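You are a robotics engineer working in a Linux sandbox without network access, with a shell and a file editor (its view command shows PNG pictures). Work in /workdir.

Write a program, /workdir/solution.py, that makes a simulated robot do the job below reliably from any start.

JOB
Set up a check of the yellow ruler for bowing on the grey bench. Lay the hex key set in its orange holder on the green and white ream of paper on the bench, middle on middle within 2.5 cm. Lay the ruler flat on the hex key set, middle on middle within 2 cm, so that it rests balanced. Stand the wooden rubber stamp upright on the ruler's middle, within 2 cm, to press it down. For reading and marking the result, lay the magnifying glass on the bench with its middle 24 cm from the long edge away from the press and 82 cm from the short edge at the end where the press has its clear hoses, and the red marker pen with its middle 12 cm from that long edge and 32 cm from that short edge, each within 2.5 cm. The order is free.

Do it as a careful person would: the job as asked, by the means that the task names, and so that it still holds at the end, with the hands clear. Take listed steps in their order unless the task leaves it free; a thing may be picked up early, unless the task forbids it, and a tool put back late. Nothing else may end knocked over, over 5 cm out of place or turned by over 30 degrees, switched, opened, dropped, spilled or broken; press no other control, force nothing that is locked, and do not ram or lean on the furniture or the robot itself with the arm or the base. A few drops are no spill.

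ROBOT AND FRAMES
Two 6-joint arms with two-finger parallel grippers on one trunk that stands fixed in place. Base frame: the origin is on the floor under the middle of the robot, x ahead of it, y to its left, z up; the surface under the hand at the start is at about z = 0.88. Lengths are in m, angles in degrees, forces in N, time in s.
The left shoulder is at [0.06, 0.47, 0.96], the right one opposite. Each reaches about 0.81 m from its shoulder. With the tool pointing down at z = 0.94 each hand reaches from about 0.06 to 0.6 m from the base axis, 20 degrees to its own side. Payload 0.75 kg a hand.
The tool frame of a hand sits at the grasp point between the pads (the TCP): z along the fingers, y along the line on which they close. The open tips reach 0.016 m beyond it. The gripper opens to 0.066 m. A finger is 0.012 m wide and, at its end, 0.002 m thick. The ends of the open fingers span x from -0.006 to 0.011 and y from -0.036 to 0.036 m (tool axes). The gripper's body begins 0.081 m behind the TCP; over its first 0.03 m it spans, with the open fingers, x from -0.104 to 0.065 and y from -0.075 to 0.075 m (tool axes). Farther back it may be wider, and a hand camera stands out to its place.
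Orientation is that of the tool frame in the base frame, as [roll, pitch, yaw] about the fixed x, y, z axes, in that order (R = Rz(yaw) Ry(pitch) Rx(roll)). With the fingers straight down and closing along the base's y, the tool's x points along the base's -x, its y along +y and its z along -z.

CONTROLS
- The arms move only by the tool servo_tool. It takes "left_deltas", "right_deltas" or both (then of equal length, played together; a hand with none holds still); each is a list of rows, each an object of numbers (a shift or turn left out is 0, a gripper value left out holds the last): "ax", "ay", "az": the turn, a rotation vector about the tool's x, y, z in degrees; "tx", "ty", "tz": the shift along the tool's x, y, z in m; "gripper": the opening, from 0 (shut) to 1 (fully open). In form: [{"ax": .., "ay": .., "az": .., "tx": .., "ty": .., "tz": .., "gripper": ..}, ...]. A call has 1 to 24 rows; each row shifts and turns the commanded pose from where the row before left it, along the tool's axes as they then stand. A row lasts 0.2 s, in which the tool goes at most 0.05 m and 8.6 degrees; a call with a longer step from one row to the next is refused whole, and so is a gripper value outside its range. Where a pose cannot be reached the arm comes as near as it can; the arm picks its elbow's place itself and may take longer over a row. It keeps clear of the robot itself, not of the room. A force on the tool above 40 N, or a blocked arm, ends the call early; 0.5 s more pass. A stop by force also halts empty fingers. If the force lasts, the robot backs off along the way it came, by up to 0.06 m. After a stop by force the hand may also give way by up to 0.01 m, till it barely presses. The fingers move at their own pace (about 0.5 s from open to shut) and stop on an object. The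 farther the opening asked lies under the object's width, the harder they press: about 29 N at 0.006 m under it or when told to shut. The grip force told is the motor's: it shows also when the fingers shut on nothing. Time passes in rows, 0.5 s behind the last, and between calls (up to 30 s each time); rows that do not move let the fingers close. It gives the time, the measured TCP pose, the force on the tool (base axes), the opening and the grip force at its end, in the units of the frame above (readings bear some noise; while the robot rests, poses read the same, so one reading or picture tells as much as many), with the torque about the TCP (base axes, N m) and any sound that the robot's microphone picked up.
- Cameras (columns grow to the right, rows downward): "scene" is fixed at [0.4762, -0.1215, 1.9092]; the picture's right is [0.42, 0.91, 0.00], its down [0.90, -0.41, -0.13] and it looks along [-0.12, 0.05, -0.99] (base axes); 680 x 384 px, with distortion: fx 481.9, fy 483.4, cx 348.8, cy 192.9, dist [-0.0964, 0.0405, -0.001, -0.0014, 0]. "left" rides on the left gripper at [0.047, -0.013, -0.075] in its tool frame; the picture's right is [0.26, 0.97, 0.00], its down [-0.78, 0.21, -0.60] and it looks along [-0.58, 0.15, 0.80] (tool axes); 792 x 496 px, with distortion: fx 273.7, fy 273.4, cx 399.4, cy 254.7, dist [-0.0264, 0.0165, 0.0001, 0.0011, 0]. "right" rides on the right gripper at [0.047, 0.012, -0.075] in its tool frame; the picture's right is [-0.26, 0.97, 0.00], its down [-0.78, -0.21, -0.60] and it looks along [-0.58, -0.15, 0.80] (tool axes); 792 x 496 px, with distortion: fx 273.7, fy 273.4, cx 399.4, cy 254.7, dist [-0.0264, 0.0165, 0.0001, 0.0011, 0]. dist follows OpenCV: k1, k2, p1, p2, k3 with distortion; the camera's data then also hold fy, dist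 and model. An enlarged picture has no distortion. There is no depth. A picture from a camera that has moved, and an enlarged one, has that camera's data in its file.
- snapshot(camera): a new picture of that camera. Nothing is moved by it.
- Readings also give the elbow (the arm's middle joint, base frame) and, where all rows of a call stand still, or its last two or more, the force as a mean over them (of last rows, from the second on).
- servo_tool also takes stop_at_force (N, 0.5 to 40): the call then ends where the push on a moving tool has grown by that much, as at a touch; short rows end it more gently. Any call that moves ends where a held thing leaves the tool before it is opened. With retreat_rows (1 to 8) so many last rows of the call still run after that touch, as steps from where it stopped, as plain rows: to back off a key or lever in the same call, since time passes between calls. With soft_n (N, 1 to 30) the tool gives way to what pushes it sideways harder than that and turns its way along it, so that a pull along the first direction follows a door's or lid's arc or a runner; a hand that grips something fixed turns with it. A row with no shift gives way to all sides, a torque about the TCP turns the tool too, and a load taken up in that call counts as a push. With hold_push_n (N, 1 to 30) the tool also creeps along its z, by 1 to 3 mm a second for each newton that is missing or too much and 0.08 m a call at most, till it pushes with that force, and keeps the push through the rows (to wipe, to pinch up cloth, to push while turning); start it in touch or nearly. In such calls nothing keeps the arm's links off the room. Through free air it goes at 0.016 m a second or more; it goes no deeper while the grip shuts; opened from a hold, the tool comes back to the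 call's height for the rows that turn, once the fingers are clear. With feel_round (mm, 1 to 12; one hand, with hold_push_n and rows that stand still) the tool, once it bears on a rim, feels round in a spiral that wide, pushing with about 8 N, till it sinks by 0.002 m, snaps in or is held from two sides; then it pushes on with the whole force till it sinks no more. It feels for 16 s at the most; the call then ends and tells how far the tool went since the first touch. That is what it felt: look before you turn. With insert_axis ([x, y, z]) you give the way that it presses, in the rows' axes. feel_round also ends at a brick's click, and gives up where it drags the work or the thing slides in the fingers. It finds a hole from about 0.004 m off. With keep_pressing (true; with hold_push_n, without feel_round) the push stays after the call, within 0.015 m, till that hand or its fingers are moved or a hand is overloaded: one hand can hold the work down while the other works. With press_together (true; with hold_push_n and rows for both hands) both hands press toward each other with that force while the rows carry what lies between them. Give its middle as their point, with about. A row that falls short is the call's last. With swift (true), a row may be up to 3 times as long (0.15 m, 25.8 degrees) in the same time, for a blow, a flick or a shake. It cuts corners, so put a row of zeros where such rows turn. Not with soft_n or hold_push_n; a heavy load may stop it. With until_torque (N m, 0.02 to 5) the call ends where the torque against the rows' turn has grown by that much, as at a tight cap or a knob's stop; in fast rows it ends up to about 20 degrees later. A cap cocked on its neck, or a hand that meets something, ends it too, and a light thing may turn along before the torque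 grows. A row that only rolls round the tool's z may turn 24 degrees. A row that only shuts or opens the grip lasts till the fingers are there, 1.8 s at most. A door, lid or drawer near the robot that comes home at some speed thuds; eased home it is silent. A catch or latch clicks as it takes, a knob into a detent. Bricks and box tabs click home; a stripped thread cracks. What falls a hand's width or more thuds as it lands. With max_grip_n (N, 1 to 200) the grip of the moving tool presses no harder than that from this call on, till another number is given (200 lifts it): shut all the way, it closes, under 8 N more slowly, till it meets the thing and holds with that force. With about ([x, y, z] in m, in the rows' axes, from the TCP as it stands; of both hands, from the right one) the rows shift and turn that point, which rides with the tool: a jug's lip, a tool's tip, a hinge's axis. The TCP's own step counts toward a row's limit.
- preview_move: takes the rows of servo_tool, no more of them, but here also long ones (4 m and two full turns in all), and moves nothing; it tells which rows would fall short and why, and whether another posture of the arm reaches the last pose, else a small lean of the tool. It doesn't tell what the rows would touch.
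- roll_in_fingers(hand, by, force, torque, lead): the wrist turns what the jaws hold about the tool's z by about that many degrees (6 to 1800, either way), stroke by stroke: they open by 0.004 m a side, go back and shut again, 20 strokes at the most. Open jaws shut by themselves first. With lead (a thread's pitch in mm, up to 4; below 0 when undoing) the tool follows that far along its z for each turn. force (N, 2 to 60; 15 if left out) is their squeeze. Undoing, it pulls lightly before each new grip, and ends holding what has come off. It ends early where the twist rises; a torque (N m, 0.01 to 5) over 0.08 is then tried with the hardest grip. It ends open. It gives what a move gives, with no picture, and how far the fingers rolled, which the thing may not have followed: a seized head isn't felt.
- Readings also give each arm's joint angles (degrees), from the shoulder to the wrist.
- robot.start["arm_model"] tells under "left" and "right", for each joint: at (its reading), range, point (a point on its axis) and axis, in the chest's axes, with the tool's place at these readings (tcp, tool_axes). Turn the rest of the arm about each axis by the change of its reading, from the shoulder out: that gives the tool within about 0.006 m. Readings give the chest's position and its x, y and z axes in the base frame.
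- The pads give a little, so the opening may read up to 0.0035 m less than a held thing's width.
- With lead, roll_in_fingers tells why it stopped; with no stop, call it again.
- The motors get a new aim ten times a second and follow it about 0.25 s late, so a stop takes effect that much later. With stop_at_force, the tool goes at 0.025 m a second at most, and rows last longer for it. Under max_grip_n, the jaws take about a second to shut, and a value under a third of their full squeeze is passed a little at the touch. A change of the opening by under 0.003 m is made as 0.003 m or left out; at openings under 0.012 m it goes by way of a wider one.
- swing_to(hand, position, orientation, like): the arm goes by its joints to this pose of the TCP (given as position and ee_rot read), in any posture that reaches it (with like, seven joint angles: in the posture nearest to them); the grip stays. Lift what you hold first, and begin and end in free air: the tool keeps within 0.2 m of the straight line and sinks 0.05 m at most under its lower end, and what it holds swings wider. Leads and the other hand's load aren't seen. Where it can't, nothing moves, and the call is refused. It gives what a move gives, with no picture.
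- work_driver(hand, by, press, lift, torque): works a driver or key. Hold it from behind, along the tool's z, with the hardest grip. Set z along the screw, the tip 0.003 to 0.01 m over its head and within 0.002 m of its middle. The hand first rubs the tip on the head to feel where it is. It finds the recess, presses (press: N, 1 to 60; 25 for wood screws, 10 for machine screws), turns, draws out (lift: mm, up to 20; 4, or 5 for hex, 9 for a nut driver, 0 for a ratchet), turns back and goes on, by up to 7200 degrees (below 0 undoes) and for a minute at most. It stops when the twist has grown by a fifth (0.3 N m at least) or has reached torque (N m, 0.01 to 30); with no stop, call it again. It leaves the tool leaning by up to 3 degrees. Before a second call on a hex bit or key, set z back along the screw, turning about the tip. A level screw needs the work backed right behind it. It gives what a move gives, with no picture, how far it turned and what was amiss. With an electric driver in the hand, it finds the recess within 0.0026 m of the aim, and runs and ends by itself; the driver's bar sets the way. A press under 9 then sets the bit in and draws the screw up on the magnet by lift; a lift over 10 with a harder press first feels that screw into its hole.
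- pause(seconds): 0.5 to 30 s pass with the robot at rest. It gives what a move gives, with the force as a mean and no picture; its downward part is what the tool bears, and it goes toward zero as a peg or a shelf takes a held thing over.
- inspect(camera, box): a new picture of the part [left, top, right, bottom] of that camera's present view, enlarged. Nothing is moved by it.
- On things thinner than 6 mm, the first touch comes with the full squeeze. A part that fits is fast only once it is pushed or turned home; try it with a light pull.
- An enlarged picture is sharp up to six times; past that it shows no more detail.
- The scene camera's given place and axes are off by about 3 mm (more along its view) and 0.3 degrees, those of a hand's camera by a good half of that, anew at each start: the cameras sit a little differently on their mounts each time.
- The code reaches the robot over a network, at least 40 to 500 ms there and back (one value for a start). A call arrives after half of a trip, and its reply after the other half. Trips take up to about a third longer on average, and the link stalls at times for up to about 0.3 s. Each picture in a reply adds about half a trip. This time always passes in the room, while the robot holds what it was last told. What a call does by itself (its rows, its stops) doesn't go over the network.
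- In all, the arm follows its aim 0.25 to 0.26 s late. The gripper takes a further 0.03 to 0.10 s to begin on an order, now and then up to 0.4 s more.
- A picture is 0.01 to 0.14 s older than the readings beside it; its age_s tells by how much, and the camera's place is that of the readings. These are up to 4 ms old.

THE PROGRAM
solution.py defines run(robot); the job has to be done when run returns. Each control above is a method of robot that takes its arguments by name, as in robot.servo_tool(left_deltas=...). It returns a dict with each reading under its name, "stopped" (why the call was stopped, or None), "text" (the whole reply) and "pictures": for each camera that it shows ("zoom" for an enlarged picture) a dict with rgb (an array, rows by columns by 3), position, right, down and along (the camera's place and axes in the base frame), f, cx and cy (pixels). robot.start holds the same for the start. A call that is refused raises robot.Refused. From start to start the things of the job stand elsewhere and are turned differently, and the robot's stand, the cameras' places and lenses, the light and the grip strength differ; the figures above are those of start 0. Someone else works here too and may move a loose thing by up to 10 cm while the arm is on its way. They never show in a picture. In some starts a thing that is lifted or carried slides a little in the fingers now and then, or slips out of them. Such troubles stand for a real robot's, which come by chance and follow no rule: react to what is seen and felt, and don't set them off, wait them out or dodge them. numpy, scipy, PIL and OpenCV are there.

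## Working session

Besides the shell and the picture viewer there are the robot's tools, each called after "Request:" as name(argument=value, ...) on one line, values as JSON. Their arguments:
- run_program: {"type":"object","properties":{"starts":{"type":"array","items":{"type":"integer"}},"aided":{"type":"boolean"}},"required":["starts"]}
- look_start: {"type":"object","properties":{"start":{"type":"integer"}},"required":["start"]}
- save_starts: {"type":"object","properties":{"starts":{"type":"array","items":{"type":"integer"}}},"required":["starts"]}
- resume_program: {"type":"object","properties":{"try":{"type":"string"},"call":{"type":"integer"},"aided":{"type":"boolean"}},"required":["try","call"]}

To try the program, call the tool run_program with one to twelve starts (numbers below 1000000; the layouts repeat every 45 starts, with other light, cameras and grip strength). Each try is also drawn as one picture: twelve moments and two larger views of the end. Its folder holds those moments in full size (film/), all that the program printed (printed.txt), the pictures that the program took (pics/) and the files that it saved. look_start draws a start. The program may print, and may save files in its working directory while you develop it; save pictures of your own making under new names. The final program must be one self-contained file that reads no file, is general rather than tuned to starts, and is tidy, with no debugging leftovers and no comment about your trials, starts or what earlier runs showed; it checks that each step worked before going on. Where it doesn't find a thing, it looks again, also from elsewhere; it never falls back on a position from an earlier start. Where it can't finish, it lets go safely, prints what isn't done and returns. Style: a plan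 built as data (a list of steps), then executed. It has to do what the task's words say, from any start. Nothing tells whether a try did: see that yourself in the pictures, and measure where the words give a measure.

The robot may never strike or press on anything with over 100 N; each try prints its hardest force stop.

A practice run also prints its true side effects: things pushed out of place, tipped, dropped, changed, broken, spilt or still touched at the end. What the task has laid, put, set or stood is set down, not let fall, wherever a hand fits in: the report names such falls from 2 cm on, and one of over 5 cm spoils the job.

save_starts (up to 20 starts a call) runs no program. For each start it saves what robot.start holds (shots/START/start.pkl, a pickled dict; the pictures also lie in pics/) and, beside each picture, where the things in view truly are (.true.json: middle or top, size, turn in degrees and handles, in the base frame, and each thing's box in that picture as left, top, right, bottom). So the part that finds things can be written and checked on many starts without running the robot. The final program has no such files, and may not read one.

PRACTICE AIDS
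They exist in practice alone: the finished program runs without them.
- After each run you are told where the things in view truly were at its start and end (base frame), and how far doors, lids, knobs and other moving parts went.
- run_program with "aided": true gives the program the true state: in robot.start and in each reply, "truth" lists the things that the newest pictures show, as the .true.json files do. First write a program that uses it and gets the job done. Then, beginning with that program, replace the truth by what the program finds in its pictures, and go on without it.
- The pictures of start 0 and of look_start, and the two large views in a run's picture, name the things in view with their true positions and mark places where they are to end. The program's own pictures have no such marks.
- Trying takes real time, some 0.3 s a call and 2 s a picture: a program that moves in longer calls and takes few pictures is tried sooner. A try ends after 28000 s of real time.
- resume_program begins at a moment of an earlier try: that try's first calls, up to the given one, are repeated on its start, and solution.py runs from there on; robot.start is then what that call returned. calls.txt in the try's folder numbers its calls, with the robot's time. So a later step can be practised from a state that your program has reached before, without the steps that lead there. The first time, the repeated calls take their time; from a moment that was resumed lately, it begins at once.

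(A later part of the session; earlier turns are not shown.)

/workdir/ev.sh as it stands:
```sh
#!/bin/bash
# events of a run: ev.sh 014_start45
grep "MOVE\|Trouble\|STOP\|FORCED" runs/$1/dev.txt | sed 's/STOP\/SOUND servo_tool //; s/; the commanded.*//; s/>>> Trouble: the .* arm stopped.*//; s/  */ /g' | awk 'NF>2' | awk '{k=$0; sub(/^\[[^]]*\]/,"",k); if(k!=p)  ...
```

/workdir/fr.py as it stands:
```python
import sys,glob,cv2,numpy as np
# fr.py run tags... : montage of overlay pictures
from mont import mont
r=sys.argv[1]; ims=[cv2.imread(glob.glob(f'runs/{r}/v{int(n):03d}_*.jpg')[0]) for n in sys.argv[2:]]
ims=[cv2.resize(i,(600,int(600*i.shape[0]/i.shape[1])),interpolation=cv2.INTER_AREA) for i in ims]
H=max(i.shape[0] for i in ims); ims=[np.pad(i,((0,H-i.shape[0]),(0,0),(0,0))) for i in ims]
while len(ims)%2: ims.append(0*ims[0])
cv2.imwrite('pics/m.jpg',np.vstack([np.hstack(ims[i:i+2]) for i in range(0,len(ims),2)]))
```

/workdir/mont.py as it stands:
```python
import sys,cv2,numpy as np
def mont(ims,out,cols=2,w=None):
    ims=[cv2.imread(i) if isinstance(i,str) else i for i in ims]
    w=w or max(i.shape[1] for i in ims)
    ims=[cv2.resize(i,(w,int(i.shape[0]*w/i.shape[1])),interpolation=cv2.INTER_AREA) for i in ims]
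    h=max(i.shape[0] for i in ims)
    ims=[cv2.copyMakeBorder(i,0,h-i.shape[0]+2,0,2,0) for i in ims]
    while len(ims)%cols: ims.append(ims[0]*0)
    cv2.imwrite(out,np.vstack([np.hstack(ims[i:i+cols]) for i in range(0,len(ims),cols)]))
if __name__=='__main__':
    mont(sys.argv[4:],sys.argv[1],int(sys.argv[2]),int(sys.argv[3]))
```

```bash
cd /workdir && ./ev.sh 026_start148 | head -80; ls runs/026_start148
```

```text
[11 t4] MOVE hex key set left cost 1.9 lean 38 up 1 roll 0 s -2 to [587.9 90. 946.5] yaw -58
[64 t96] MOVE marker pen left cost 0.0 lean 0 up 1 roll 0 s 2 to [335.4 240.3 889.2] yaw -38
[116 t175] MOVE magnifying glass right cost 1.3 lean 23 up 1 roll 0 s 8 to [ 446. -259.5 889. ] yaw 52
[173 t260] MOVE ruler right cost 5.4 lean 7 up 1 roll 0 s 3 to [ 280. -150. 881.5] yaw 100
[234 t338] MOVE ruler left cost 1.2 lean 38 up 1 roll 0 s 18 to [589.6 90.7 962. ] yaw 172
[259 t392] stopped in row 16 (left hand): the held thing left the tool
[272 t405] MOVE ruler left cost 1.1 lean 38 up 1 roll 0 s 18 to [589.9 90.6 962. ] yaw 172
[327 t486] MOVE rubber stamp left cost 2.4 lean 60 up 1 roll 0 s -1 to [ 588.6 91.5 1002.5] yaw 22
b001.pkl
b013.pkl
b024.pkl
b036.pkl
b047.pkl
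b053.pkl
b064.pkl
b075.pkl
calls.txt
dev.txt
film
film.png
lag.pkl
pics
printed.txt
solution.py
v001_scene.jpg
v001_scene.pkl
v002_hand.jpg
v002_hand.pkl
v003_check.jpg
v003_check.pkl
v004_hand.jpg
v004_hand.pkl
v005_check.jpg
v005_check.pkl
v006_hand.jpg
v006_hand.pkl
v007_hand.jpg
v007_hand.pkl
v008_check.jpg
v008_check.pkl
v009_hand.jpg
v009_hand.pkl
v010_load.jpg
v010_load.pkl
v011_hand.jpg
v011_hand.pkl
v012_load.jpg
v012_load.pkl
v013_scene.jpg
v013_scene.pkl
v014_check.jpg
v014_check.pkl
v015_hand.jpg
v015_hand.pkl
v016_check.jpg
v016_check.pkl
v017_hand.jpg
v017_hand.pkl
v018_hand.jpg
v018_hand.pkl
v019_check.jpg
v019_check.pkl
v020_hand.jpg
v020_hand.pkl
v021_load.jpg
v021_load.pkl
v022_hand.jpg
v022_hand.pkl
v023_load.jpg
v023_load.pkl
v024_scene.jpg
v024_scene.pkl
v025_hand.jpg
v025_hand.pkl
v026_check.jpg
v026_check.pkl
v027_hand.jpg
v027_hand.pkl
v028_check.jpg
v028_check.pkl
v029_hand.jpg
v029_hand.pkl
v030_hand.jpg
v030_hand.pkl
v031_check.jpg
v031_check.pkl
v032_hand.jpg
v032_hand.pkl
v033_load.jpg
v033_load.pkl
v034_hand.jpg
v034_hand.pkl
v035_load.jpg
v035_load.pkl
v036_scene.jpg
v036_scene.pkl
v037_check.jpg
v037_check.pkl
v038_hand.jpg
v038_hand.pkl
v039_check.jpg
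v039_check.pkl
v040_hand.jpg
v040_hand.pkl
v041_hand.jpg
v041_hand.pkl
v042_check.jpg
v042_check.pkl
v043_hand.jpg
v043_hand.pkl
v044_load.jpg
v044_load.pkl
v045_hand.jpg
v045_hand.pkl
v046_load.jpg
v046_load.pkl
v047_scene.jpg
v047_scene.pkl
v048_check.jpg
v048_check.pkl
v049_hand.jpg
v049_hand.pkl
v050_check.jpg
v050_check.pkl
v051_hand.jpg
v051_hand.pkl
v052_hand.jpg
v052_hand.pkl
v053_scene.jpg
v053_scene.pkl
v054_check.jpg
v054_check.pkl
v055_hand.jpg
v055_hand.pkl
v056_check.jpg
v056_check.pkl
v057_hand.jpg
v057_hand.pkl
v058_hand.jpg
v058_hand.pkl
v059_check.jpg
v059_check.pkl
v060_hand.jpg
v060_hand.pkl
v061_load.jpg
v061_load.pkl
v062_hand.jpg
v062_hand.pkl
v063_load.jpg
v063_load.pkl
v064_scene.jpg
v064_scene.pkl
v065_check.jpg
v065_check.pkl
v066_hand.jpg
v066_hand.pkl
v067_check.jpg
v067_check.pkl
v068_hand.jpg
v068_hand.pkl
v069_hand.jpg
v069_hand.pkl
v070_check.jpg
v070_check.pkl
v071_hand.jpg
v071_hand.pkl
v072_load.jpg
v072_load.pkl
v073_hand.jpg
v073_hand.pkl
v074_load.jpg
v074_load.pkl
v075_scene.jpg
v075_scene.pkl
```

```bash
cd /workdir && cat src/g_job.py
```

```text
# ------------------------------------------------------------------------------------- the job

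# A step lays a thing on another thing, or at distances from the bench's long and short edge.  It counts as
# done within the first distance (a good part of what is allowed), and may aim off by the second for room or reach.
Step = namedtuple("Step", "name onto within leeway")
PLAN = [
    Step(HEX, REAM, 0.019, 0.012),
    Step(MARKER, (0.12, 0.32), 0.021, 0.018),
    Step(RULER, HEX, 0.011, 0.0),
    Step(STAMP, RULER, 0.011, 0.0),
    Step(GLASS, (0.24, 0.82), 0.021, 0.018),
]
EASY, HARD, DETOUR = 5.0, 12.0, 4.0
MOST_TRIES, MOST_DEAD_ENDS, MOST_REAM_SHIFT = 32, 3, 0.03
OVER_LOOSE_THINGS = BENCH_Z + SHAPES[STAMP].size[2] - 0.005
YAWS = DEG * np.arange(0, 360, 10)
Load = namedtuple("Load", "arm name grasp")


def crossing_costs(ruler_yaws, hex_yaws):
    """The ruler lies safest across both rails of the key holder."""
    angle = np.abs(wrapped(ruler_yaws - hex_yaws, np.pi))
    return np.where(angle > 28 * DEG, excess(65 * DEG - angle, 22 * DEG), np.inf)


class Job:
    def __init__(self, robot):
        self.scene = Scene(robot)
        self.arms = [Arm(robot, "left"), Arm(robot, "right")]
        self.load, self.alarms, self.failures, self.fallen = None, [], [], set()
        self.ream_shift, self.dead_ends = 0.0, 0

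    # ---- seeing

    def lying_things(self):
        return [name for name in SHAPES if not (self.load and name == self.load.name)]

    def missing(self):
        return [name for name in self.lying_things() if name not in self.scene.things]

    def survey(self):
        """Brings the scene up to date, with the hand cameras too where the scene camera doesn't suffice."""
        scene = self.scene
        scene.look(self.blockers(self.load.arm) if self.load else [])
        overview = scene.view
        scene.update(self.lying_things())
        scene.measure_bench()
        if not scene.cards:
            scene.find_cards()
        for arm in self.arms if not self.load else ():
            for lookout in arm.lookouts:
                if self.missing() or scene.edges is None:
                    self.search_from(arm, lookout)
            self.park(arm)
        if scene.edges is None:
            raise Trouble("the bench's edges are not to be seen")
        if self.missing():
            print("Not to be seen: " + ", ".join(self.missing()) + ".")
        elif not scene.clutter and not self.load:
            scene.find_clutter(overview)

    def search_from(self, arm, lookout):
        self.travel(arm, lookout)
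        self.scene.take_view(self.look(arm), arm.hand)
        if arm.calibrated:
            self.scene.measure_bench()
        for name in self.missing():
            self.scene.search(name)

    def look(self, arm):
        """Matches the hand camera to the scene, where it shows enough of it, and learns the arm's errors
        from that.  Returns the view."""
        scene, view = self.scene, arm.picture()
        if self.load:
            view.blockers.append(self.held())
        view.balance(scene.on_bench, scene.others())
        effects = arm.expect(arm.joints, view.eye)
        spread, start, blockers = effects @ arm.spread @ effects.T, view.pose, view.blockers
        doubt = np.sqrt(np.trace(spread[:3, :3])) / (view.eye[2] - BENCH_Z) + np.sqrt(np.trace(spread[3:, 3:]))
        information, share = fit_camera(view, [*scene.things.values(), *scene.cards], spread,
                                        int(np.clip(2 * doubt * view.focal[0], 20, 60)))
        if share > (0.4 if arm.calibrated else 0.65):
            arm.learn(effects, twist_between(start, view.pose), information)
        else:
            view.pose, view.blockers = start, blockers
        return view

    def calibrate(self, arm):
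        for lookout in arm.lookouts:
            if not arm.calibrated:
                self.travel(arm, lookout)
                self.look(arm)
        if not arm.calibrated:
            raise Trouble(f"the {arm.hand} camera doesn't show the things where they were")

    def look_at(self, arm, name):
        """Looks from the hand, and brings that thing's pose up to date.  Returns the view."""
        view, scene = self.look(arm), self.scene
        if name and agreement(view, scene.things[name], scene.others(name)) is not None:
            thing = Thing(SHAPES[name], scene.things[name].pose)
            spread = resting_spread(0.004, 0.05) if thing.is_level() else LOOSE_SPREAD
            if fit_thing(view, thing, scene.others(name), spread, 14) > 0.4:
                scene.things[name] = thing
            else:
                self.raise_alarm(name)
        return view

    def check_scene(self, arm):
        self.scene.look(self.blockers(arm))
        for name in self.scene.things:
            if self.scene.has_moved(name):
                self.raise_alarm(name)

    def raise_alarm(self, name):
        """The thing seems to have moved.  That is let pass only if it was found at this very place again."""
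        pose = self.scene.things[name].pose
        if not any(key == name and apart(pose, earlier) < 0.006 for key, earlier in self.alarms):
            self.alarms.append((name, pose))
            self.scene.unsure.add(name)
            raise Trouble(f"the {name} is not where it was")

    def blockers(self, arm):
        return [arm.bulk(), self.held()] if self.load else [arm.bulk()]

    def held(self):
        return Thing(SHAPES[self.load.name], self.load.arm.pose @ inverse(self.load.grasp))

    def look_at_load(self, view):
        """Finds how the thing sits in the fingers now."""
        arm, name, grasp = self.load
        thing = view.blockers.pop()
        axes = np.kron(np.eye(2), arm.pose[:3, :3])
        spread = axes @ np.diag([0.008, 0.002, 0.006, 0.01, 0.08, 0.02]) ** 2 @ axes.T
        best = 0.5
        for slide, swing in ((0, 0), (0.006, 0), (0.012, 0), (0, 15), (0, -15), (0, 30), (0, -30)):
            hand = shifted(arm.pose @ pose_of(0 * UP, turn_about(1, swing * DEG)), -slide * UP)
            slid = Thing(thing.shape, hand @ inverse(grasp))
            share = fit_thing(view, slid, [], spread, 30) if best < 0.9 else 0
            if share > best:
                best, self.load = share + 0.1, Load(arm, name, inverse(slid.pose) @ arm.pose)

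    # ---- choosing

    def goal(self, step):
        """The place for the thing's middle, and the level of what it rests on there."""
        if step.onto in SHAPES:
            base = self.scene.things[step.onto]
            return base.pose[:2, 3], base.top()
        return self.scene.bench_place(*step.onto), BENCH_Z

    def is_done(self, step):
        things = self.scene.things
        if step.name not in things or step.name in self.fallen or not self.is_ready(step):
            return False
        (place, level), thing = self.goal(step), things[step.name]
        return (np.linalg.norm(thing.pose[:2, 3] - place) < step.within and abs(thing.bottom() - level) < 0.0025
                and thing.pose[2, 2] > 0.99)

    def is_ready(self, step):
        if self.scene.edges is None or (step.onto in SHAPES and step.onto not in self.scene.things):
            return False
        return all(self.is_done(earlier) for earlier in PLAN if earlier.name == step.onto)

    def penalties(self, arm, name, grasps):
        """Grasps like one that has failed cost more."""
        return sum(2 * np.exp(-(((grasps - failed.grasp) * (2, 2, 2, 30)) ** 2).sum((1, 2)))
                   for failed in self.failures if failed.arm is arm and failed.name == name)

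    def takings(self, name, obstacles):
        """Each arm with its grasps and what they cost.  Closing fingertips should not scrape over a light thing."""
        if self.load and self.load.name == name:
            return [(self.load.arm, self.load.grasp[None], np.zeros(1))]
        start = self.scene.things[name].pose
        grasps, costs = grasps_of(name, start)
        tips = apply(shifted(start @ grasps, -0.007 * UP), finger_points(GRIPS[name].width + 0.01))
        costs += HARD * (room(tips, [thing for thing in obstacles if thing.shape is not SHAPES[REAM]]) < 0.002)
        return [(arm, grasps, costs + hold_costs(arm, name, grasps, start[None], obstacles)[:, 0]
                 + self.penalties(arm, name, grasps)) for arm in self.arms]

    def ends(self, step, obstacles):
        """Poses that would fulfil the step, with their costs."""
        (x, y), level = self.goal(step)
        square = heading(self.scene.things[REAM].pose)
        rings = [(0, 0)] + [(radius, square + angle) for radius in np.arange(0.006, step.leeway + 1e-6, 0.006)
                            for angle in np.arange(0, 2 * np.pi - 1e-6, np.pi / (4 if radius < 0.01 else 6))]
        ring, yaw = grid(np.arange(len(rings)), square + YAWS).T
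        radius, angle = np.array(rings)[ring.astype(int)].T
        poses = SHAPES[step.name].lying_at(x + radius * np.cos(angle), y + radius * np.sin(angle), yaw, level)
        costs = (radius / 0.008) ** 2 + lying_costs(step.name, poses, obstacles)
        if step.name == HEX:
            costs += (crossing_costs(YAWS, yaw[:, None]) + self.ruler_costs(x, y, level)).min(1)
        elif step.name == RULER:
            costs += crossing_costs(yaw, heading(self.scene.things[HEX].pose))
        elif step.name == STAMP:
            costs += 0.6 * np.sin(yaw - heading(self.scene.things[RULER].pose)) ** 2
        return poses, costs

    def ruler_costs(self, x, y, level):
        """How much harder than at the best it will be to lay the ruler on the hex key set there, for each yaw."""
        if RULER not in self.scene.things:
            return 0 * YAWS
        _, width, height = SHAPES[HEX].size
        stand = Thing(Shape((0, 0, 0), [turned(2, [(0, width / 2), (height, width / 2)], None)]), pose_of((x, y, level)))
        poses, obstacles = SHAPES[RULER].lying_at(x + 0 * YAWS, y, YAWS, level + height), [self.scene.things[REAM], stand]
        grasps, costs = grasps_of(RULER)
        direct, relayed = (best_move(RULER, takings, poses, 0 * YAWS, obstacles)[1] for takings in (
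            self.takings(RULER, obstacles), [(arm, grasps, costs + DETOUR) for arm in self.arms]))
        costs = np.minimum(np.minimum(direct, relayed), 50)
        return costs - costs.min()

    def spare_places(self, name, rest, obstacles):
        """Free poses in that rest on the bench and on the ream, with their costs."""
        x, y, yaw = grid(np.arange(0.28, 0.62, 0.04), np.arange(-0.5, 0.51, 0.05), YAWS[::2]).T
        ream, places = self.scene.things[REAM], np.c_[x, y, 0 * x]
        on_ream = (np.abs(apply(inverse(ream.pose), places)[:, :2]) < ream.shape.size[:2] / 2 - 0.045).all(1)
        on_ream &= name not in (MARKER, GLASS)
        poses = SHAPES[name].lying_at(x, y, yaw, np.where(on_ream, ream.top(), BENCH_Z), rest)
        poses = poses[self.scene.from_edges(apply(poses, SHAPES[name].corners)).min((1, 2)) > 0.01]
        costs = lying_costs(name, poses, obstacles)
        return poses[np.isfinite(costs)], costs[np.isfinite(costs)]

    def direct_move(self, step, obstacles):
        return best_move(step.name, self.takings(step.name, obstacles), *self.ends(step, obstacles), obstacles)[0]

    def move_aside(self, name, obstacles, onward):
        """The best move to a spare place; onward gives the later cost of each.  A toppled thing may stay so."""
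        shape, moves = SHAPES[name], []
        rest = shape.rest_near(self.held().pose if self.load else self.scene.things[name].pose)
        for rest in [rest] if rest is shape.rests[0] else [shape.rests[0], rest]:
            places, costs = self.spare_places(name, rest, obstacles)
            if not len(places):
                continue
            costs += DETOUR + onward(places)
            for arm, grasps, taking in self.takings(name, obstacles):
                stretch = excess(np.linalg.norm(places[:, :3, 3] - arm.shoulder, axis=1) - 0.52, 0.07)
                likely = np.argsort(costs + stretch)[:400]
                moves.append(best_move(name, [(arm, grasps, taking)], places[likely], costs[likely], obstacles)[0])
        return cheapest(moves)

    def relay_move(self, step, obstacles):
        """A move to where the other hand, or another grasp, can take the thing on."""
        ends = self.ends(step, obstacles)
        return self.move_aside(step.name, obstacles,
                               lambda places: onward_costs(self.arms, step.name, places, obstacles, *ends))

    def clearing_move(self, name):
        """A move that only takes the thing, or the topmost one on it, away from the others."""
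        scene = self.scene
        if name in scene.things:
            name = max([name, *scene.lying_on(name)], key=lambda key: scene.things[key].pose[2, 3])
        things = [thing for key, thing in scene.things.items() if key != REAM]
        goals = np.array([self.goal(step)[0] for step in PLAN if self.is_ready(step)])

        def crowding(places):
            gaps = np.linalg.norm(places[:, None, :2, 3] - goals, axis=-1).min(1)
            return excess(0.2 - gaps, 0.04) + sum(excess(0.15 - apart(places, thing.pose), 0.04) for thing in things)

        return self.move_aside(name, scene.others(name), crowding)

    def best_slide(self, name, presses, ends, end_costs):
        obstacles, moves = self.scene.others(name), []
        poses = np.array([self.scene.things[name].pose, *ends])
        for arm in self.arms:
            costs = hold_costs(arm, name, presses, poses, obstacles, shut=True)
            costs = (costs[:, :1] + costs[:, 1:]) / 2 + end_costs + np.reshape(self.penalties(arm, name, presses), (-1, 1))
            row, column = np.unravel_index(costs.argmin(), costs.shape)
            moves.append(Move(costs.min(), arm, name, presses[row], ends[column], slides=True))
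        return cheapest(moves)

    def dragging_move(self, name):
        """A drag by the thing's top to where the fingers fit round it.  The key holder tips off its side by that."""
        scene, thing, obstacles = self.scene, self.scene.things[name], self.scene.others(name)
        on_side = name == HEX and abs(thing.pose[2, 1]) > 0.7
        turn, length = grid(DEG * np.arange(90, 450, 180 if on_side else 45), (0.03, 0.055)).T
        shifts = turn_about(2, heading(thing.pose) + turn)[..., 0] * length[:, None]
        ends = shifted(thing.pose, shifts)
        x, y = ends[:, :2, 3].T
        level = scene.support_under(name, thing.pose[:3, 3])[0]
        after = thing.shape.lying_at(x, y, heading(thing.pose), level) if on_side else np.array(
            [thing.shape.levelled(end, level) for end in ends])
        gaps = np.array([room_beside(apply(shifted(thing.pose, share * shifts), thing.shape.skin), level + 0 * x, obstacles)
                         for share in (0, 0.3, 0.6, 1)])
        free = ((gaps.min(0) > np.minimum(gaps[0], 0.004) - 0.002) & (scene.from_edges(ends[:, :3, 3]).min(1) > 0.04)
                & [scene.support_under(name, place)[0] == level for place in ends[:, :3, 3]])
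        costs = 2 * DETOUR + length / 0.03 + onward_costs(self.arms, name, after, obstacles)
        return self.best_slide(name, presses_on(thing, name), ends, np.where(free, costs, np.inf))

    def room_making_move(self, step):
        """A short push on the ream, if it leaves no room at the step's place on the bench."""
        ream = self.scene.things[REAM]
        place = apply(inverse(ream.pose), np.array([(*self.goal(step)[0], BENCH_Z)]))[0, :2]
        gaps = np.abs(place) - ream.shape.size[:2] / 2
        side = gaps.argmax()
        length = min(0.02 - gaps[side], MOST_REAM_SHIFT - self.ream_shift)
        if step.onto in SHAPES or gaps[side] > 0.01 or length < 0.008:
            return NO_MOVE
        inward = turn_about(2, side * np.pi / 2 + (place[side] > 0) * np.pi)
        along, turn, lean = grid((0, -0.03, 0.03), DEG * np.arange(-30, 31, 15), DEG * np.array([30, 40])).T
        spots = np.c_[0 * along - ream.shape.size[side] / 2 - 0.012, along, 0 * along + 0.008]
        presses = pose_of(0 * UP, inward) @ tips_at(spots, tool_turn(turn, lean))
        return self.best_slide(REAM, presses, [ream.pose @ pose_of(length * inward[:, 0])], 0)

    def next_move(self):
        """The first open step that is easy, else the least hard way on."""
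        scene = self.scene
        if REAM not in scene.things:
            raise Trouble(f"nothing can be done without the {REAM}")
        steps = [step for step in PLAN if self.is_ready(step) and not self.is_done(step)
                 and (step.name == self.load.name if self.load else step.name in scene.things)]
        free = [step for step in steps if self.load or not scene.lying_on(step.name)]
        best = cheapest([self.room_making_move(step) for step in steps if not self.load])
        if best.cost < HARD:
            return best
        for step in free:
            best = cheapest([best, self.direct_move(step, scene.others(step.name))])
            if best.cost < EASY:
                return best
        best = cheapest([best] + [self.relay_move(step, scene.others(step.name)) for step in free])
        if best.cost > HARD and not self.load:
            best = cheapest([best] + [self.dragging_move(step.name) for step in free if all(
                costs.min(initial=np.inf) > EASY for _, _, costs in self.takings(step.name, scene.others(step.name)))])
        if best is NO_MOVE:
            best = cheapest([self.clearing_move(name) for name in self.in_the_way(steps)])
        if best is NO_MOVE:
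            self.fallen.clear()
            raise Trouble("no way was found to go on")
        return best

    def in_the_way(self, steps):
        """Things without which one of the steps could be done, or a thing could at least be taken."""
        scene = self.scene
        if self.load:
            return [self.load.name]

        def helps(name, step):
            obstacles = [thing for thing in scene.others(step.name) if thing is not scene.things[name]]
            return self.direct_move(step, obstacles) is not NO_MOVE or self.relay_move(step, obstacles) is not NO_MOVE

        return [name for step in steps for name in scene.lying_on(step.name)] or [
            name for name in scene.things if name != REAM and any(name != step.name and helps(name, step) for step in steps)]

    # ---- moving

    def travel(self, arm, goal, floor=OVER_LOOSE_THINGS):
        points = finger_points(arm.width)
        if self.load:
            points = np.vstack([points, apply(inverse(self.load.grasp), SHAPES[self.load.name].skin)])
        arm.trim = np.zeros(6)
        arm.follow(route(arm, goal, points, self.scene.others(), floor), 0.02 if self.load else 0.035)

    def park(self, arm):
        if apart(arm.chain(arm.joints)[0], arm.rest_pose) > 0.05:
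            try:
                self.travel(arm, arm.rest_pose)
            except Trouble:
                arm.line_to(arm.pose @ pose_of(-0.1 * UP))
            arm.swing_to(arm.rest_pose)

    def hover(self, arm, tool):
        """Lines the hand up over that pose, at its present height if the arm reaches so far."""
        rises = np.linspace(arm.pose[2, 3] - tool[2, 3], 0, 20)
        reached = in_range(arm.joints_for(shifted(tool, rises[:, None] * UP)))
        arm.settle_at(shifted(tool, rises[reached.argmax()] * UP))

    def opening(self, name, tool):
        """Wide enough to be safe, with as much room outside the fingers as between them and the thing."""
        level = self.scene.things[name].bottom()
        gap = finger_room(tool[None], GRIPS[name].width, level, self.scene.others(name))[0] / 2
        return GRIPS[name].width + 2 * np.clip(gap, 0.0035, 0.011 if abs(tool[2, 1]) < 0.1 else 0.006)

    def is_holding(self, within=0.007):
        return abs(self.load.arm.width - GRIPS[self.load.name].width + 0.001) < within

    def check_load(self, within=0.007):
        if not self.is_holding(within):
            raise Trouble(f"the {self.load.name} is not in the {self.load.arm.hand} hand as it should be")

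    def tool_for(self, move, rise=0.0):
        return shifted(self.scene.things[move.name].pose @ move.grasp, rise * UP)

    def approach(self, move, opening, rise):
        """Brings the hand to that height over its grasp, checking on the way that all is still where it was.
        From here on the move counts as failed till it has worked."""
        arm = move.arm
        self.calibrate(arm)
        arm.grip(opening)
        for floor in (OVER_LOOSE_THINGS, BENCH_Z):
            self.travel(arm, self.tool_for(move, rise + 0.009), floor)
            self.check_scene(arm)
            self.look_at(arm, move.name)
        self.hover(arm, self.tool_for(move))
        self.failures.append(move)
        arm.sink_to(self.tool_for(move, rise))
        self.look_at(arm, move.name)
        self.hover(arm, self.tool_for(move))

    def feel_down(self, arm, tool, beyond):
        arm.sink_to(shifted(tool, 0.008 * UP))
        self.hover(arm, tool)
        return arm.lower_till_touch(tool, beyond)

    def take(self, move):
        """The fingertips go down till they touch if they are meant to come close to the support, or if the thing
        is thin; where nothing is under a thin thing, that takes them a little past it."""
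        arm, name, grasp = move.arm, move.name, move.grasp
        self.approach(move, self.opening(name, self.tool_for(move)), overlap(name) + 0.006)
        tool, thing = self.tool_for(move), self.scene.things[name]
        tips = apply(tool, finger_points(arm.width))
        gap = (tips[:, 2] - ground(tips, self.scene.others(name))).min()
        if gap > 0.003 and overlap(name) > 0.005:
            arm.sink_to(shifted(tool, 0.001 * UP))
            arm.settle_at(tool, 0.002)
        else:
            self.feel_down(arm, tool, 0.009 if gap < 0.003 else 0.006)
            arm.ease_off(0.001 * (overlap(name) > 0.005))
            if gap > 0.003:
                grasp = inverse(thing.pose) @ arm.pose
        arm.grip(0)
        self.load = Load(arm, name, grasp)
        self.check_load(0.0045)
        self.failures.pop()
        del self.scene.things[name]

    def slide(self, move):
        """Drags a light thing by its top, or pushes the ream by its side."""
        arm, name, scene = move.arm, move.name, self.scene
        shift = (move.end - scene.things[name].pose)[:3, 3]
        self.approach(move, 0, 0.025 if name == REAM else 0.012)
        start, lead = self.tool_for(move), (name == REAM) * 0.008 * shift / np.linalg.norm(shift)
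        if name == REAM:
            arm.sink_to(start)
            self.ream_shift, scene.cards = self.ream_shift + np.linalg.norm(shift), []
        elif self.feel_down(arm, start, 0.012):
            start = shifted(arm.pose, -0.004 * UP)
        else:
            raise Trouble(f"the {name} is not under the fingertips")
        scene.things[name] = Thing(SHAPES[name], move.end)
        scene.unsure.add(name)
        arm.push(start, shift + lead)
        arm.ease_off()
        arm.line_to(shifted(arm.pose, 0.02 * UP - lead))

    def lay(self, move):
        """Sets the load down till it touches, and takes the pressure off so that the opening fingers drag nothing."""
        arm, name, things = move.arm, move.name, self.scene.things
        level = Thing(SHAPES[name], move.end).bottom()
        base = next((key for key, thing in things.items() if abs(thing.top() - level) < 0.001), None)
        relative = inverse(things[base].pose) @ move.end if base else None

        def tool(rise=0.0):
            """Where the hand is to be when the thing or the fingertips touch down, or so far above that."""
            pose = (things[base].pose @ relative if base else move.end) @ self.load.grasp
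            return shifted(pose, (rise + max(0, level - apply(pose, finger_points(arm.width))[:, 2].min())) * UP)

        self.travel(arm, tool(0.02), BENCH_Z)
        self.check_scene(arm)
        for rise in (0.014, 0.008):
            self.check_load()
            self.look_at_load(self.look_at(arm, base))
            self.hover(arm, tool())
            arm.sink_to(tool(rise))
        self.hover(arm, tool())
        if not arm.lower_till_touch(tool(), 0.014):
            raise Trouble(f"the {name} doesn't touch down")
        arm.ease_off(0.0015 if name == RULER else 0.0005)
        self.check_load()
        self.fallen.discard(name)
        self.let_go(level)

    def let_go(self, level=None):
        """Opens the hand, notes the thing as lying below it (on that level, if known), and draws the fingers out."""
        (arm, name, _), held = self.load, self.held()
        level = level or self.scene.support_under(name, held.pose[:3, 3])[0]
        self.scene.things[name] = Thing(held.shape, held.shape.levelled(held.pose, level))
        self.scene.unsure.add(name)
        self.load, arm.trim = None, np.zeros(6)
        arm.grip(min(self.opening(name, arm.pose), GRIPS[name].width + 0.012))
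        arm.line_to(shifted(arm.pose, (overlap(name) + 0.01) * UP), 0.008)

    def recover(self):
        """After trouble, a hand that has lost its load opens, and one that has it leaves the scene camera's way.
        What has fallen has to be set down anew, wherever it has landed."""
        if not self.load:
            return
        arm, name, _ = self.load
        if name in self.scene.things:
            self.let_go()
        elif not self.is_holding():
            self.fallen.add(name)
            self.let_go()
        else:
            aside = (arm.pose[:3, 3] + (0.4, arm.shoulder[1], arm.pose[2, 3])) / 2
            self.travel(arm, pose_of(aside, arm.pose[:3, :3]), BENCH_Z)

    def make_move(self):
        """Looks at the bench and makes the next move.  Returns whether all was found done instead."""
        self.recover()
        for arm in self.arms:
            if not (self.load and self.load.arm is arm):
                self.park(arm)
        self.dead_ends += 1
        self.survey()
        if all(self.is_done(step) for step in PLAN):
            return True
        move, self.dead_ends = self.next_move(), 0
        print(f"The {move.arm.hand} hand {'slides' if move.slides else 'carries'} the {move.name}.")
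        if move.slides:
            self.slide(move)
        else:
            if not self.load:
                self.take(move)
            self.lay(move)
        return False

    def put_away(self):
        move = self.clearing_move(self.load.name)
        if move is not NO_MOVE:
            self.lay(move)

    def put_down_here(self):
        arm = self.load.arm
        arm.lower_till_touch(shifted(arm.pose, (BENCH_Z - self.held().bottom()) * UP), 0.01)
        self.let_go()

    def attempt(self, action, *arguments):
        try:
            return action(*arguments)
        except (Trouble, self.scene.robot.Refused, ValueError, QhullError) as trouble:
            print(f"Trouble: {trouble}.")

    def run(self):
        for arm in self.arms:
            self.attempt(arm.swing_to, arm.rest_pose)
        if any(self.attempt(self.make_move) for _ in range(MOST_TRIES) if self.dead_ends < MOST_DEAD_ENDS):
            print("All is done.")
            return
        for action in (self.recover, self.put_away, self.put_down_here):
            if self.load:
                self.attempt(action)
        for arm in self.arms:
            self.attempt(self.park, arm)
        self.attempt(self.survey)
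        print("Not done: " + (", ".join(step.name for step in PLAN if not self.is_done(step)) or "nothing") + ".")


def run(robot):
    Job(robot).run()
```

```bash
cd /workdir && sed -n '/\[234/,/\[327/p' runs/026_start148/dev.txt | cut -c1-220 | head -120; python3 fr.py 026_start148 47 51 52 53 56 58 62 64
```

```text
[234 t338] survey v47  rea:0.588,0.090,0.880,2 rub:0.361,-0.202,0.880,0 hex:0.590,0.091,0.932,-59 mar:0.339,0.239,0.880,-38 mag:0.450,-0.257,0.880,52 rul:0.282,-0.150,0.880,100
[234 t338]    miss {'hex': 2, 'mar': 4, 'rul': 391, 'mag': 3}
[234 t338] MOVE ruler left cost 1.2 lean 38 up 1 roll 0 s 18 to [589.6  90.7 962. ] yaw 172
[234 t338] >>> The left hand carries the ruler.
[235 t350]     grip 56.0 -> 55.5 f 0.1 moved [ 0.5 -3.   1.3 -0.2 -0.6 -0.1]
[237 t358]   travelled left off [ 1.2 -1.1 81.9 -0.1  0.  -0. ] q [-65.  33.  61. -18.  49.  20.]
[238 t358]     check v48 {'rea': 1.0, 'rub': 1.0, 'hex': 0.75, 'mar': 0.91, 'mag': 1.0, 'rul': 0.99}
[239 t358]   look v49 reach 30 share 0.93 moved [-0.1  0.6 -2.6 -0.1  0.   0. ] sd [0.9 1.2 1.4 0.3 0.3 0.2] grey [164. 160. 158.]
[239 t358]     shares {'rub': 0.95, 'mag': 0.56, 'rul': 0.99} target moved [ 0.1 -1.1  0. ]
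[240 t362]   travelled left off [ 0.8 -0.6 10.7 -0.2 -0.1 -0.3] q [-65.  36.  69. -20.  39.  24.]
[241 t362]     check v50 {'rea': 1.0, 'rub': 1.0, 'hex': 0.74, 'mar': 0.91, 'mag': 1.0, 'rul': 1.0}
[242 t362]   look v51 reach 34 share 1.00 moved [-0.2  0.7 -1.5 -0.  -0.   0. ] sd [0.7 1.3 0.9 0.3 0.3 0.2] grey [166. 162. 160.]
[242 t362]     shares {'rub': 0.98, 'mag': 1.0, 'rul': 1.0} target moved [ 0.3 -1.5  0. ]
[243 t365]       line [-0.4 -1.6  0. ] off [ 0.1 -0.   1.5 -0.  -0.1 -0.1]
[243 t365]     settled in 1 [ 0.1 -0.   1.5 -0.  -0.1 -0.1] trim [0. 0. 0. 0. 0. 0.]
[244 t366]       line [-0.   0.  -6.6] off [-1.3  0.3  0.5 -0.4 -0.2 -0.2]
[245 t367]       line [ 1.3 -0.3 -7.1] off [-0.  -1.   2.5 -0.3 -0.1  0. ]
[246 t368]       line [ 0.   1.  -9.1] off [ 0.4 -1.7  2.3 -0.3 -0.   0.3]
[247 t368]   look v52 reach 27 share 0.99 moved [ 0.1  0.1 -0.5 -0.  -0.1 -0. ] sd [0.5 1.1 0.7 0.2 0.3 0.1] grey [151. 147. 145.]
[247 t368]     shares {'rub': 0.92, 'mag': 1.0, 'rul': 1.0} target moved [ 0.2 -1.1  0. ]
[248 t370]       line [-0.3  0.5  0. ] off [-0.1 -0.2  1.4 -0.1 -0.2 -0.3]
[248 t370]     settled in 1 [-0.1 -0.2  1.4 -0.1 -0.2 -0.3] trim [0. 0. 0. 0. 0. 0.]
[249 t372]       line [ 0.1  0.2 -4.2] off [ 0.1  0.1  1.4 -0.2 -0.   0. ]
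[250 t373]       line [-0.1 -0.1  0. ] off [-0.   1.  -0.6  0.1  0.2  0.1]
[250 t373]     settled in 1 [-0.   1.  -0.6  0.1  0.2  0.1] trim [0. 0. 0. 0. 0. 0.]
[255 t379]     touch z [8.8 9.1 6.5 2.1 2.2 2.2] xy [ 0.3 -1.6]
[257 t382]     grip 0.0 -> 32.8 f 33.5 moved [ 0.3 -0.2  0.  -0.2 -0.  -0. ]
[259 t392] STOP/SOUND servo_tool stopped in row 16 (left hand): the held thing left the tool; the commanded pose is now the measured one t: 392.0 / left_position: [0.5522, 0.0768, 1.0088] / left_ee_rot: [-173.6, 33.0, 16
[259 t392] >>> Trouble: the left arm stopped in row 16 (left hand): the held thing left the tool; the commanded pose is now the measured one.
[260 t394]     grip 46.0 -> 45.8 f 0.1 moved [-0.1 -1.9  0.5 -0.2 -0.1 -0.4]
[261 t395]       line [ 0.  0. 13.] off [ 1.1 -1.7  6.5 -0.7 -0.8 -0.3]
[263 t404]   travelled left off [-1.   1.5  0.7 -1.3 -1.9 -0.7] q [-75. -33. 109.  -5. 103.  -5.]
[272 t405] survey v53  rea:0.588,0.090,0.880,2 rub:0.361,-0.202,0.880,0 hex:0.590,0.091,0.932,-59 mar:0.339,0.239,0.880,-38 mag:0.450,-0.257,0.880,52 rul:0.534,0.010,0.932,146
[272 t405]    miss {'hex': 2, 'mar': 4, 'rul': 98, 'mag': 3}
[272 t405] MOVE ruler left cost 1.1 lean 38 up 1 roll 0 s 18 to [589.9  90.6 962. ] yaw 172
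[272 t405] >>> The left hand carries the ruler.
[273 t412]     grip 56.0 -> 55.8 f 0.2 moved [ 0.4 -0.8  1.7 -0.2 -0.4  0. ]
[275 t421]   travelled left off [ 0.1 -0.9 25.4 -0.4  0.1  0.1] q [-43.  34.  60.   2.  49. -13.]
[276 t421]     check v54 {'rea': 0.99, 'rub': 1.0, 'hex': 0.72, 'mag': 1.0, 'rul': 1.0}
[277 t421]   look v55 reach 25 share 0.91 moved [ 0.3 -0.7  1.5  0.5  0.2  0. ] sd [0.7 0.6 0.5 0.1 0.1 0.1] grey [167. 163. 160.]
[277 t421]     shares {'rea': 0.98, 'hex': 0.87, 'mag': 0.67, 'rul': 0.92} target moved [-1.5  0.9 -0.1]
[278 t424]   travelled left off [ 0.4  0.2  7.4 -0.   0.2  0.1] q [-43.  34.  64.   2.  45. -14.]
[279 t424]     check v56 {'rea': 0.99, 'rub': 1.0, 'hex': 0.71, 'mag': 1.0, 'rul': 1.0}
[280 t424]   look v57 reach 20 share 0.90 moved [-0.3 -0.1 -0.1  0.1  0.  -0.1] sd [0.6 0.5 0.5 0.1 0.1 0.1] grey [174. 170. 168.]
[280 t424]     shares {'rea': 0.98, 'mag': 0.47, 'rul': 0.92} target moved [-0.7  0.5 -0. ]
[281 t427]       line [-0.8  0.4  0. ] off [ 0.2  0.6 -1.3  0.1  0.2  0.1]
[281 t427]     settled in 1 [ 0.2  0.6 -1.3  0.1  0.2  0.1] trim [0. 0. 0. 0. 0. 0.]
[282 t429]       line [-0.1 -0.3 -7.5] off [-1.7  0.2 -1.3 -0.1  0.1 -0.2]
[283 t430]       line [ 1.6 -0.5 -6.2] off [-1.2 -0.8  2.3 -0.4 -0.1 -0.2]
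[284 t430]   look v58 reach 20 share 0.89 moved [ 0.   0.2 -0.   0.1  0.   0. ] sd [0.9 0.7 0.6 0.2 0.1 0.1] grey [183. 178. 176.]
[284 t430]     shares {'rea': 0.98, 'mag': 0.21, 'rul': 0.92} target moved [-0.2  0.1 -0.1]
[285 t432]       line [1.  0.7 0. ] off [-0.2  0.5  0.5  0.1 -0.2 -0. ]
[285 t432]     settled in 1 [-0.2  0.5  0.5  0.1 -0.2 -0. ] trim [0. 0. 0. 0. 0. 0.]
[286 t433]       line [ 0.2 -0.5 -3.7] off [ 0.1 -0.1  1.1 -0.2 -0.3 -0.2]
[287 t434]       line [-0.1  0.1  0. ] off [-0.2 -0.1  1.  -0.3 -0.1  0. ]
[287 t434]     settled in 1 [-0.2 -0.1  1.  -0.3 -0.1  0. ] trim [0. 0. 0. 0. 0. 0.]
[293 t442]     touch z [10.1 10.4  7.7  6.9  3.2  2.5  2.3] xy [ 0.7 -0.6]
[295 t445]     grip 0.0 -> 32.8 f 33.3 moved [ 0.6  0.7  0.1  0.1 -0.   0.1]
[296 t449]   travelled left off [-2.  -1.7 17.5 -0.1 -0.2 -0.2] q [-39.  35.  54.  16.  59. -38.]
[297 t449]     check v59 {'rea': 1.0, 'rub': 1.0, 'hex': 0.75, 'mag': 1.0}
[298 t449]   look v60 reach 22 share 0.98 moved [-0.6 -1.1  1.6  0.   0.  -0. ] sd [0.9 0.9 0.6 0.1 0.2 0.2] grey [186. 181. 179.]
[298 t449]     shares {'rea': 1.0, 'hex': 0.97} target moved [-0.1 -0.2  1.1]
[298 t449]     load v61 share 0.9840820097508651 change in tool axes [ 1.4  0.2  2.2 -0.   1.  -0.1] width 32.8
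[299 t452]       line [2.  2.1 0. ] off [-0.1 -2.   1.1  0.1 -0.1 -0.2]
[302 t456]     settled in 4 [-0.4  0.7  0.9 -0.2  0.1 -0. ] trim [ 1.8 -1.3  2.4 -0.7  1.   0.5]
[303 t457]       line [ 0.1 -0.2 -7.9] off [-1.1  0.2 -7.   0.1  0.4 -0.2]
[304 t458]       line [ 1.3 -0.4 -0.9] off [-0.9  1.5 -2.1  0.2  0.2  0.3]
[305 t459]       line [ 1.1 -1.7 -5.8] off [-1.2  1.2 -0.1  0.1  0.1  0. ]
[306 t459]   look v62 reach 20 share 0.99 moved [-0.5  0.2 -0.5 -0.  -0.  -0. ] sd [0.7 0.7 0.5 0.2 0.2 0.2] grey [184. 181. 178.]
[306 t459]     shares {'rea': 1.0, 'hex': 0.95} target moved [0.1 0.  0. ]
[306 t459]     load v63 share 0.9843262060557263 change in tool axes [-1.1  0.1  1.1 -0.   0.1 -0.1] width 32.8
[307 t461]       line [ 0.2 -1.2  0. ] off [ 0.6  1.3 -0.3  0.1  0.   0.1]
[308 t463]     settled in 2 [ 0.2  0.8 -0.4 -0.1  0.   0.2] trim [ 1.  -1.2  1.8 -1.2  1.1  0.7]
[309 t464]       line [-0.2 -0.8 -5. ] off [-1.9  1.  -6.4  0.   0.5  0.1]
[310 t465]       line [ 1.9 -1.   0. ] off [ 0.1 -0.2  0.3 -0.4 -0.3 -0.1]
[310 t465]     settled in 1 [ 0.1 -0.2  0.3 -0.4 -0.3 -0.1] trim [ 1.  -1.2  1.8 -1.2  1.1  0.7]
[314 t471]     touch z [ 1.9  1.8 -0.6 -0.5 -0.5] xy [0.1 0.6]
[316 t474]     grip 46.0 -> 45.8 f 0.0 moved [-0.3 -0.4  1.3 -0.  -0.2 -0. ]
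[317 t475]       line [ 0.  0. 13.] off [-0.8 -0.9 -3.   0.3 -0.  -0.1]
[319 t484]   travelled left off [ 0.2 -1.8 -1.8 -0.  -0.2 -0. ] q [-74. -32. 108.  -7. 103.  -4.]
[327 t486] survey v64  rea:0.588,0.090,0.880,2 rub:0.361,-0.202,0.880,0 hex:0.590,0.091,0.932,-59 mar:0.339,0.239,0.880,-38 mag:0.450,-0.257,0.880,52 rul:0.589,0.091,0.961,173
```

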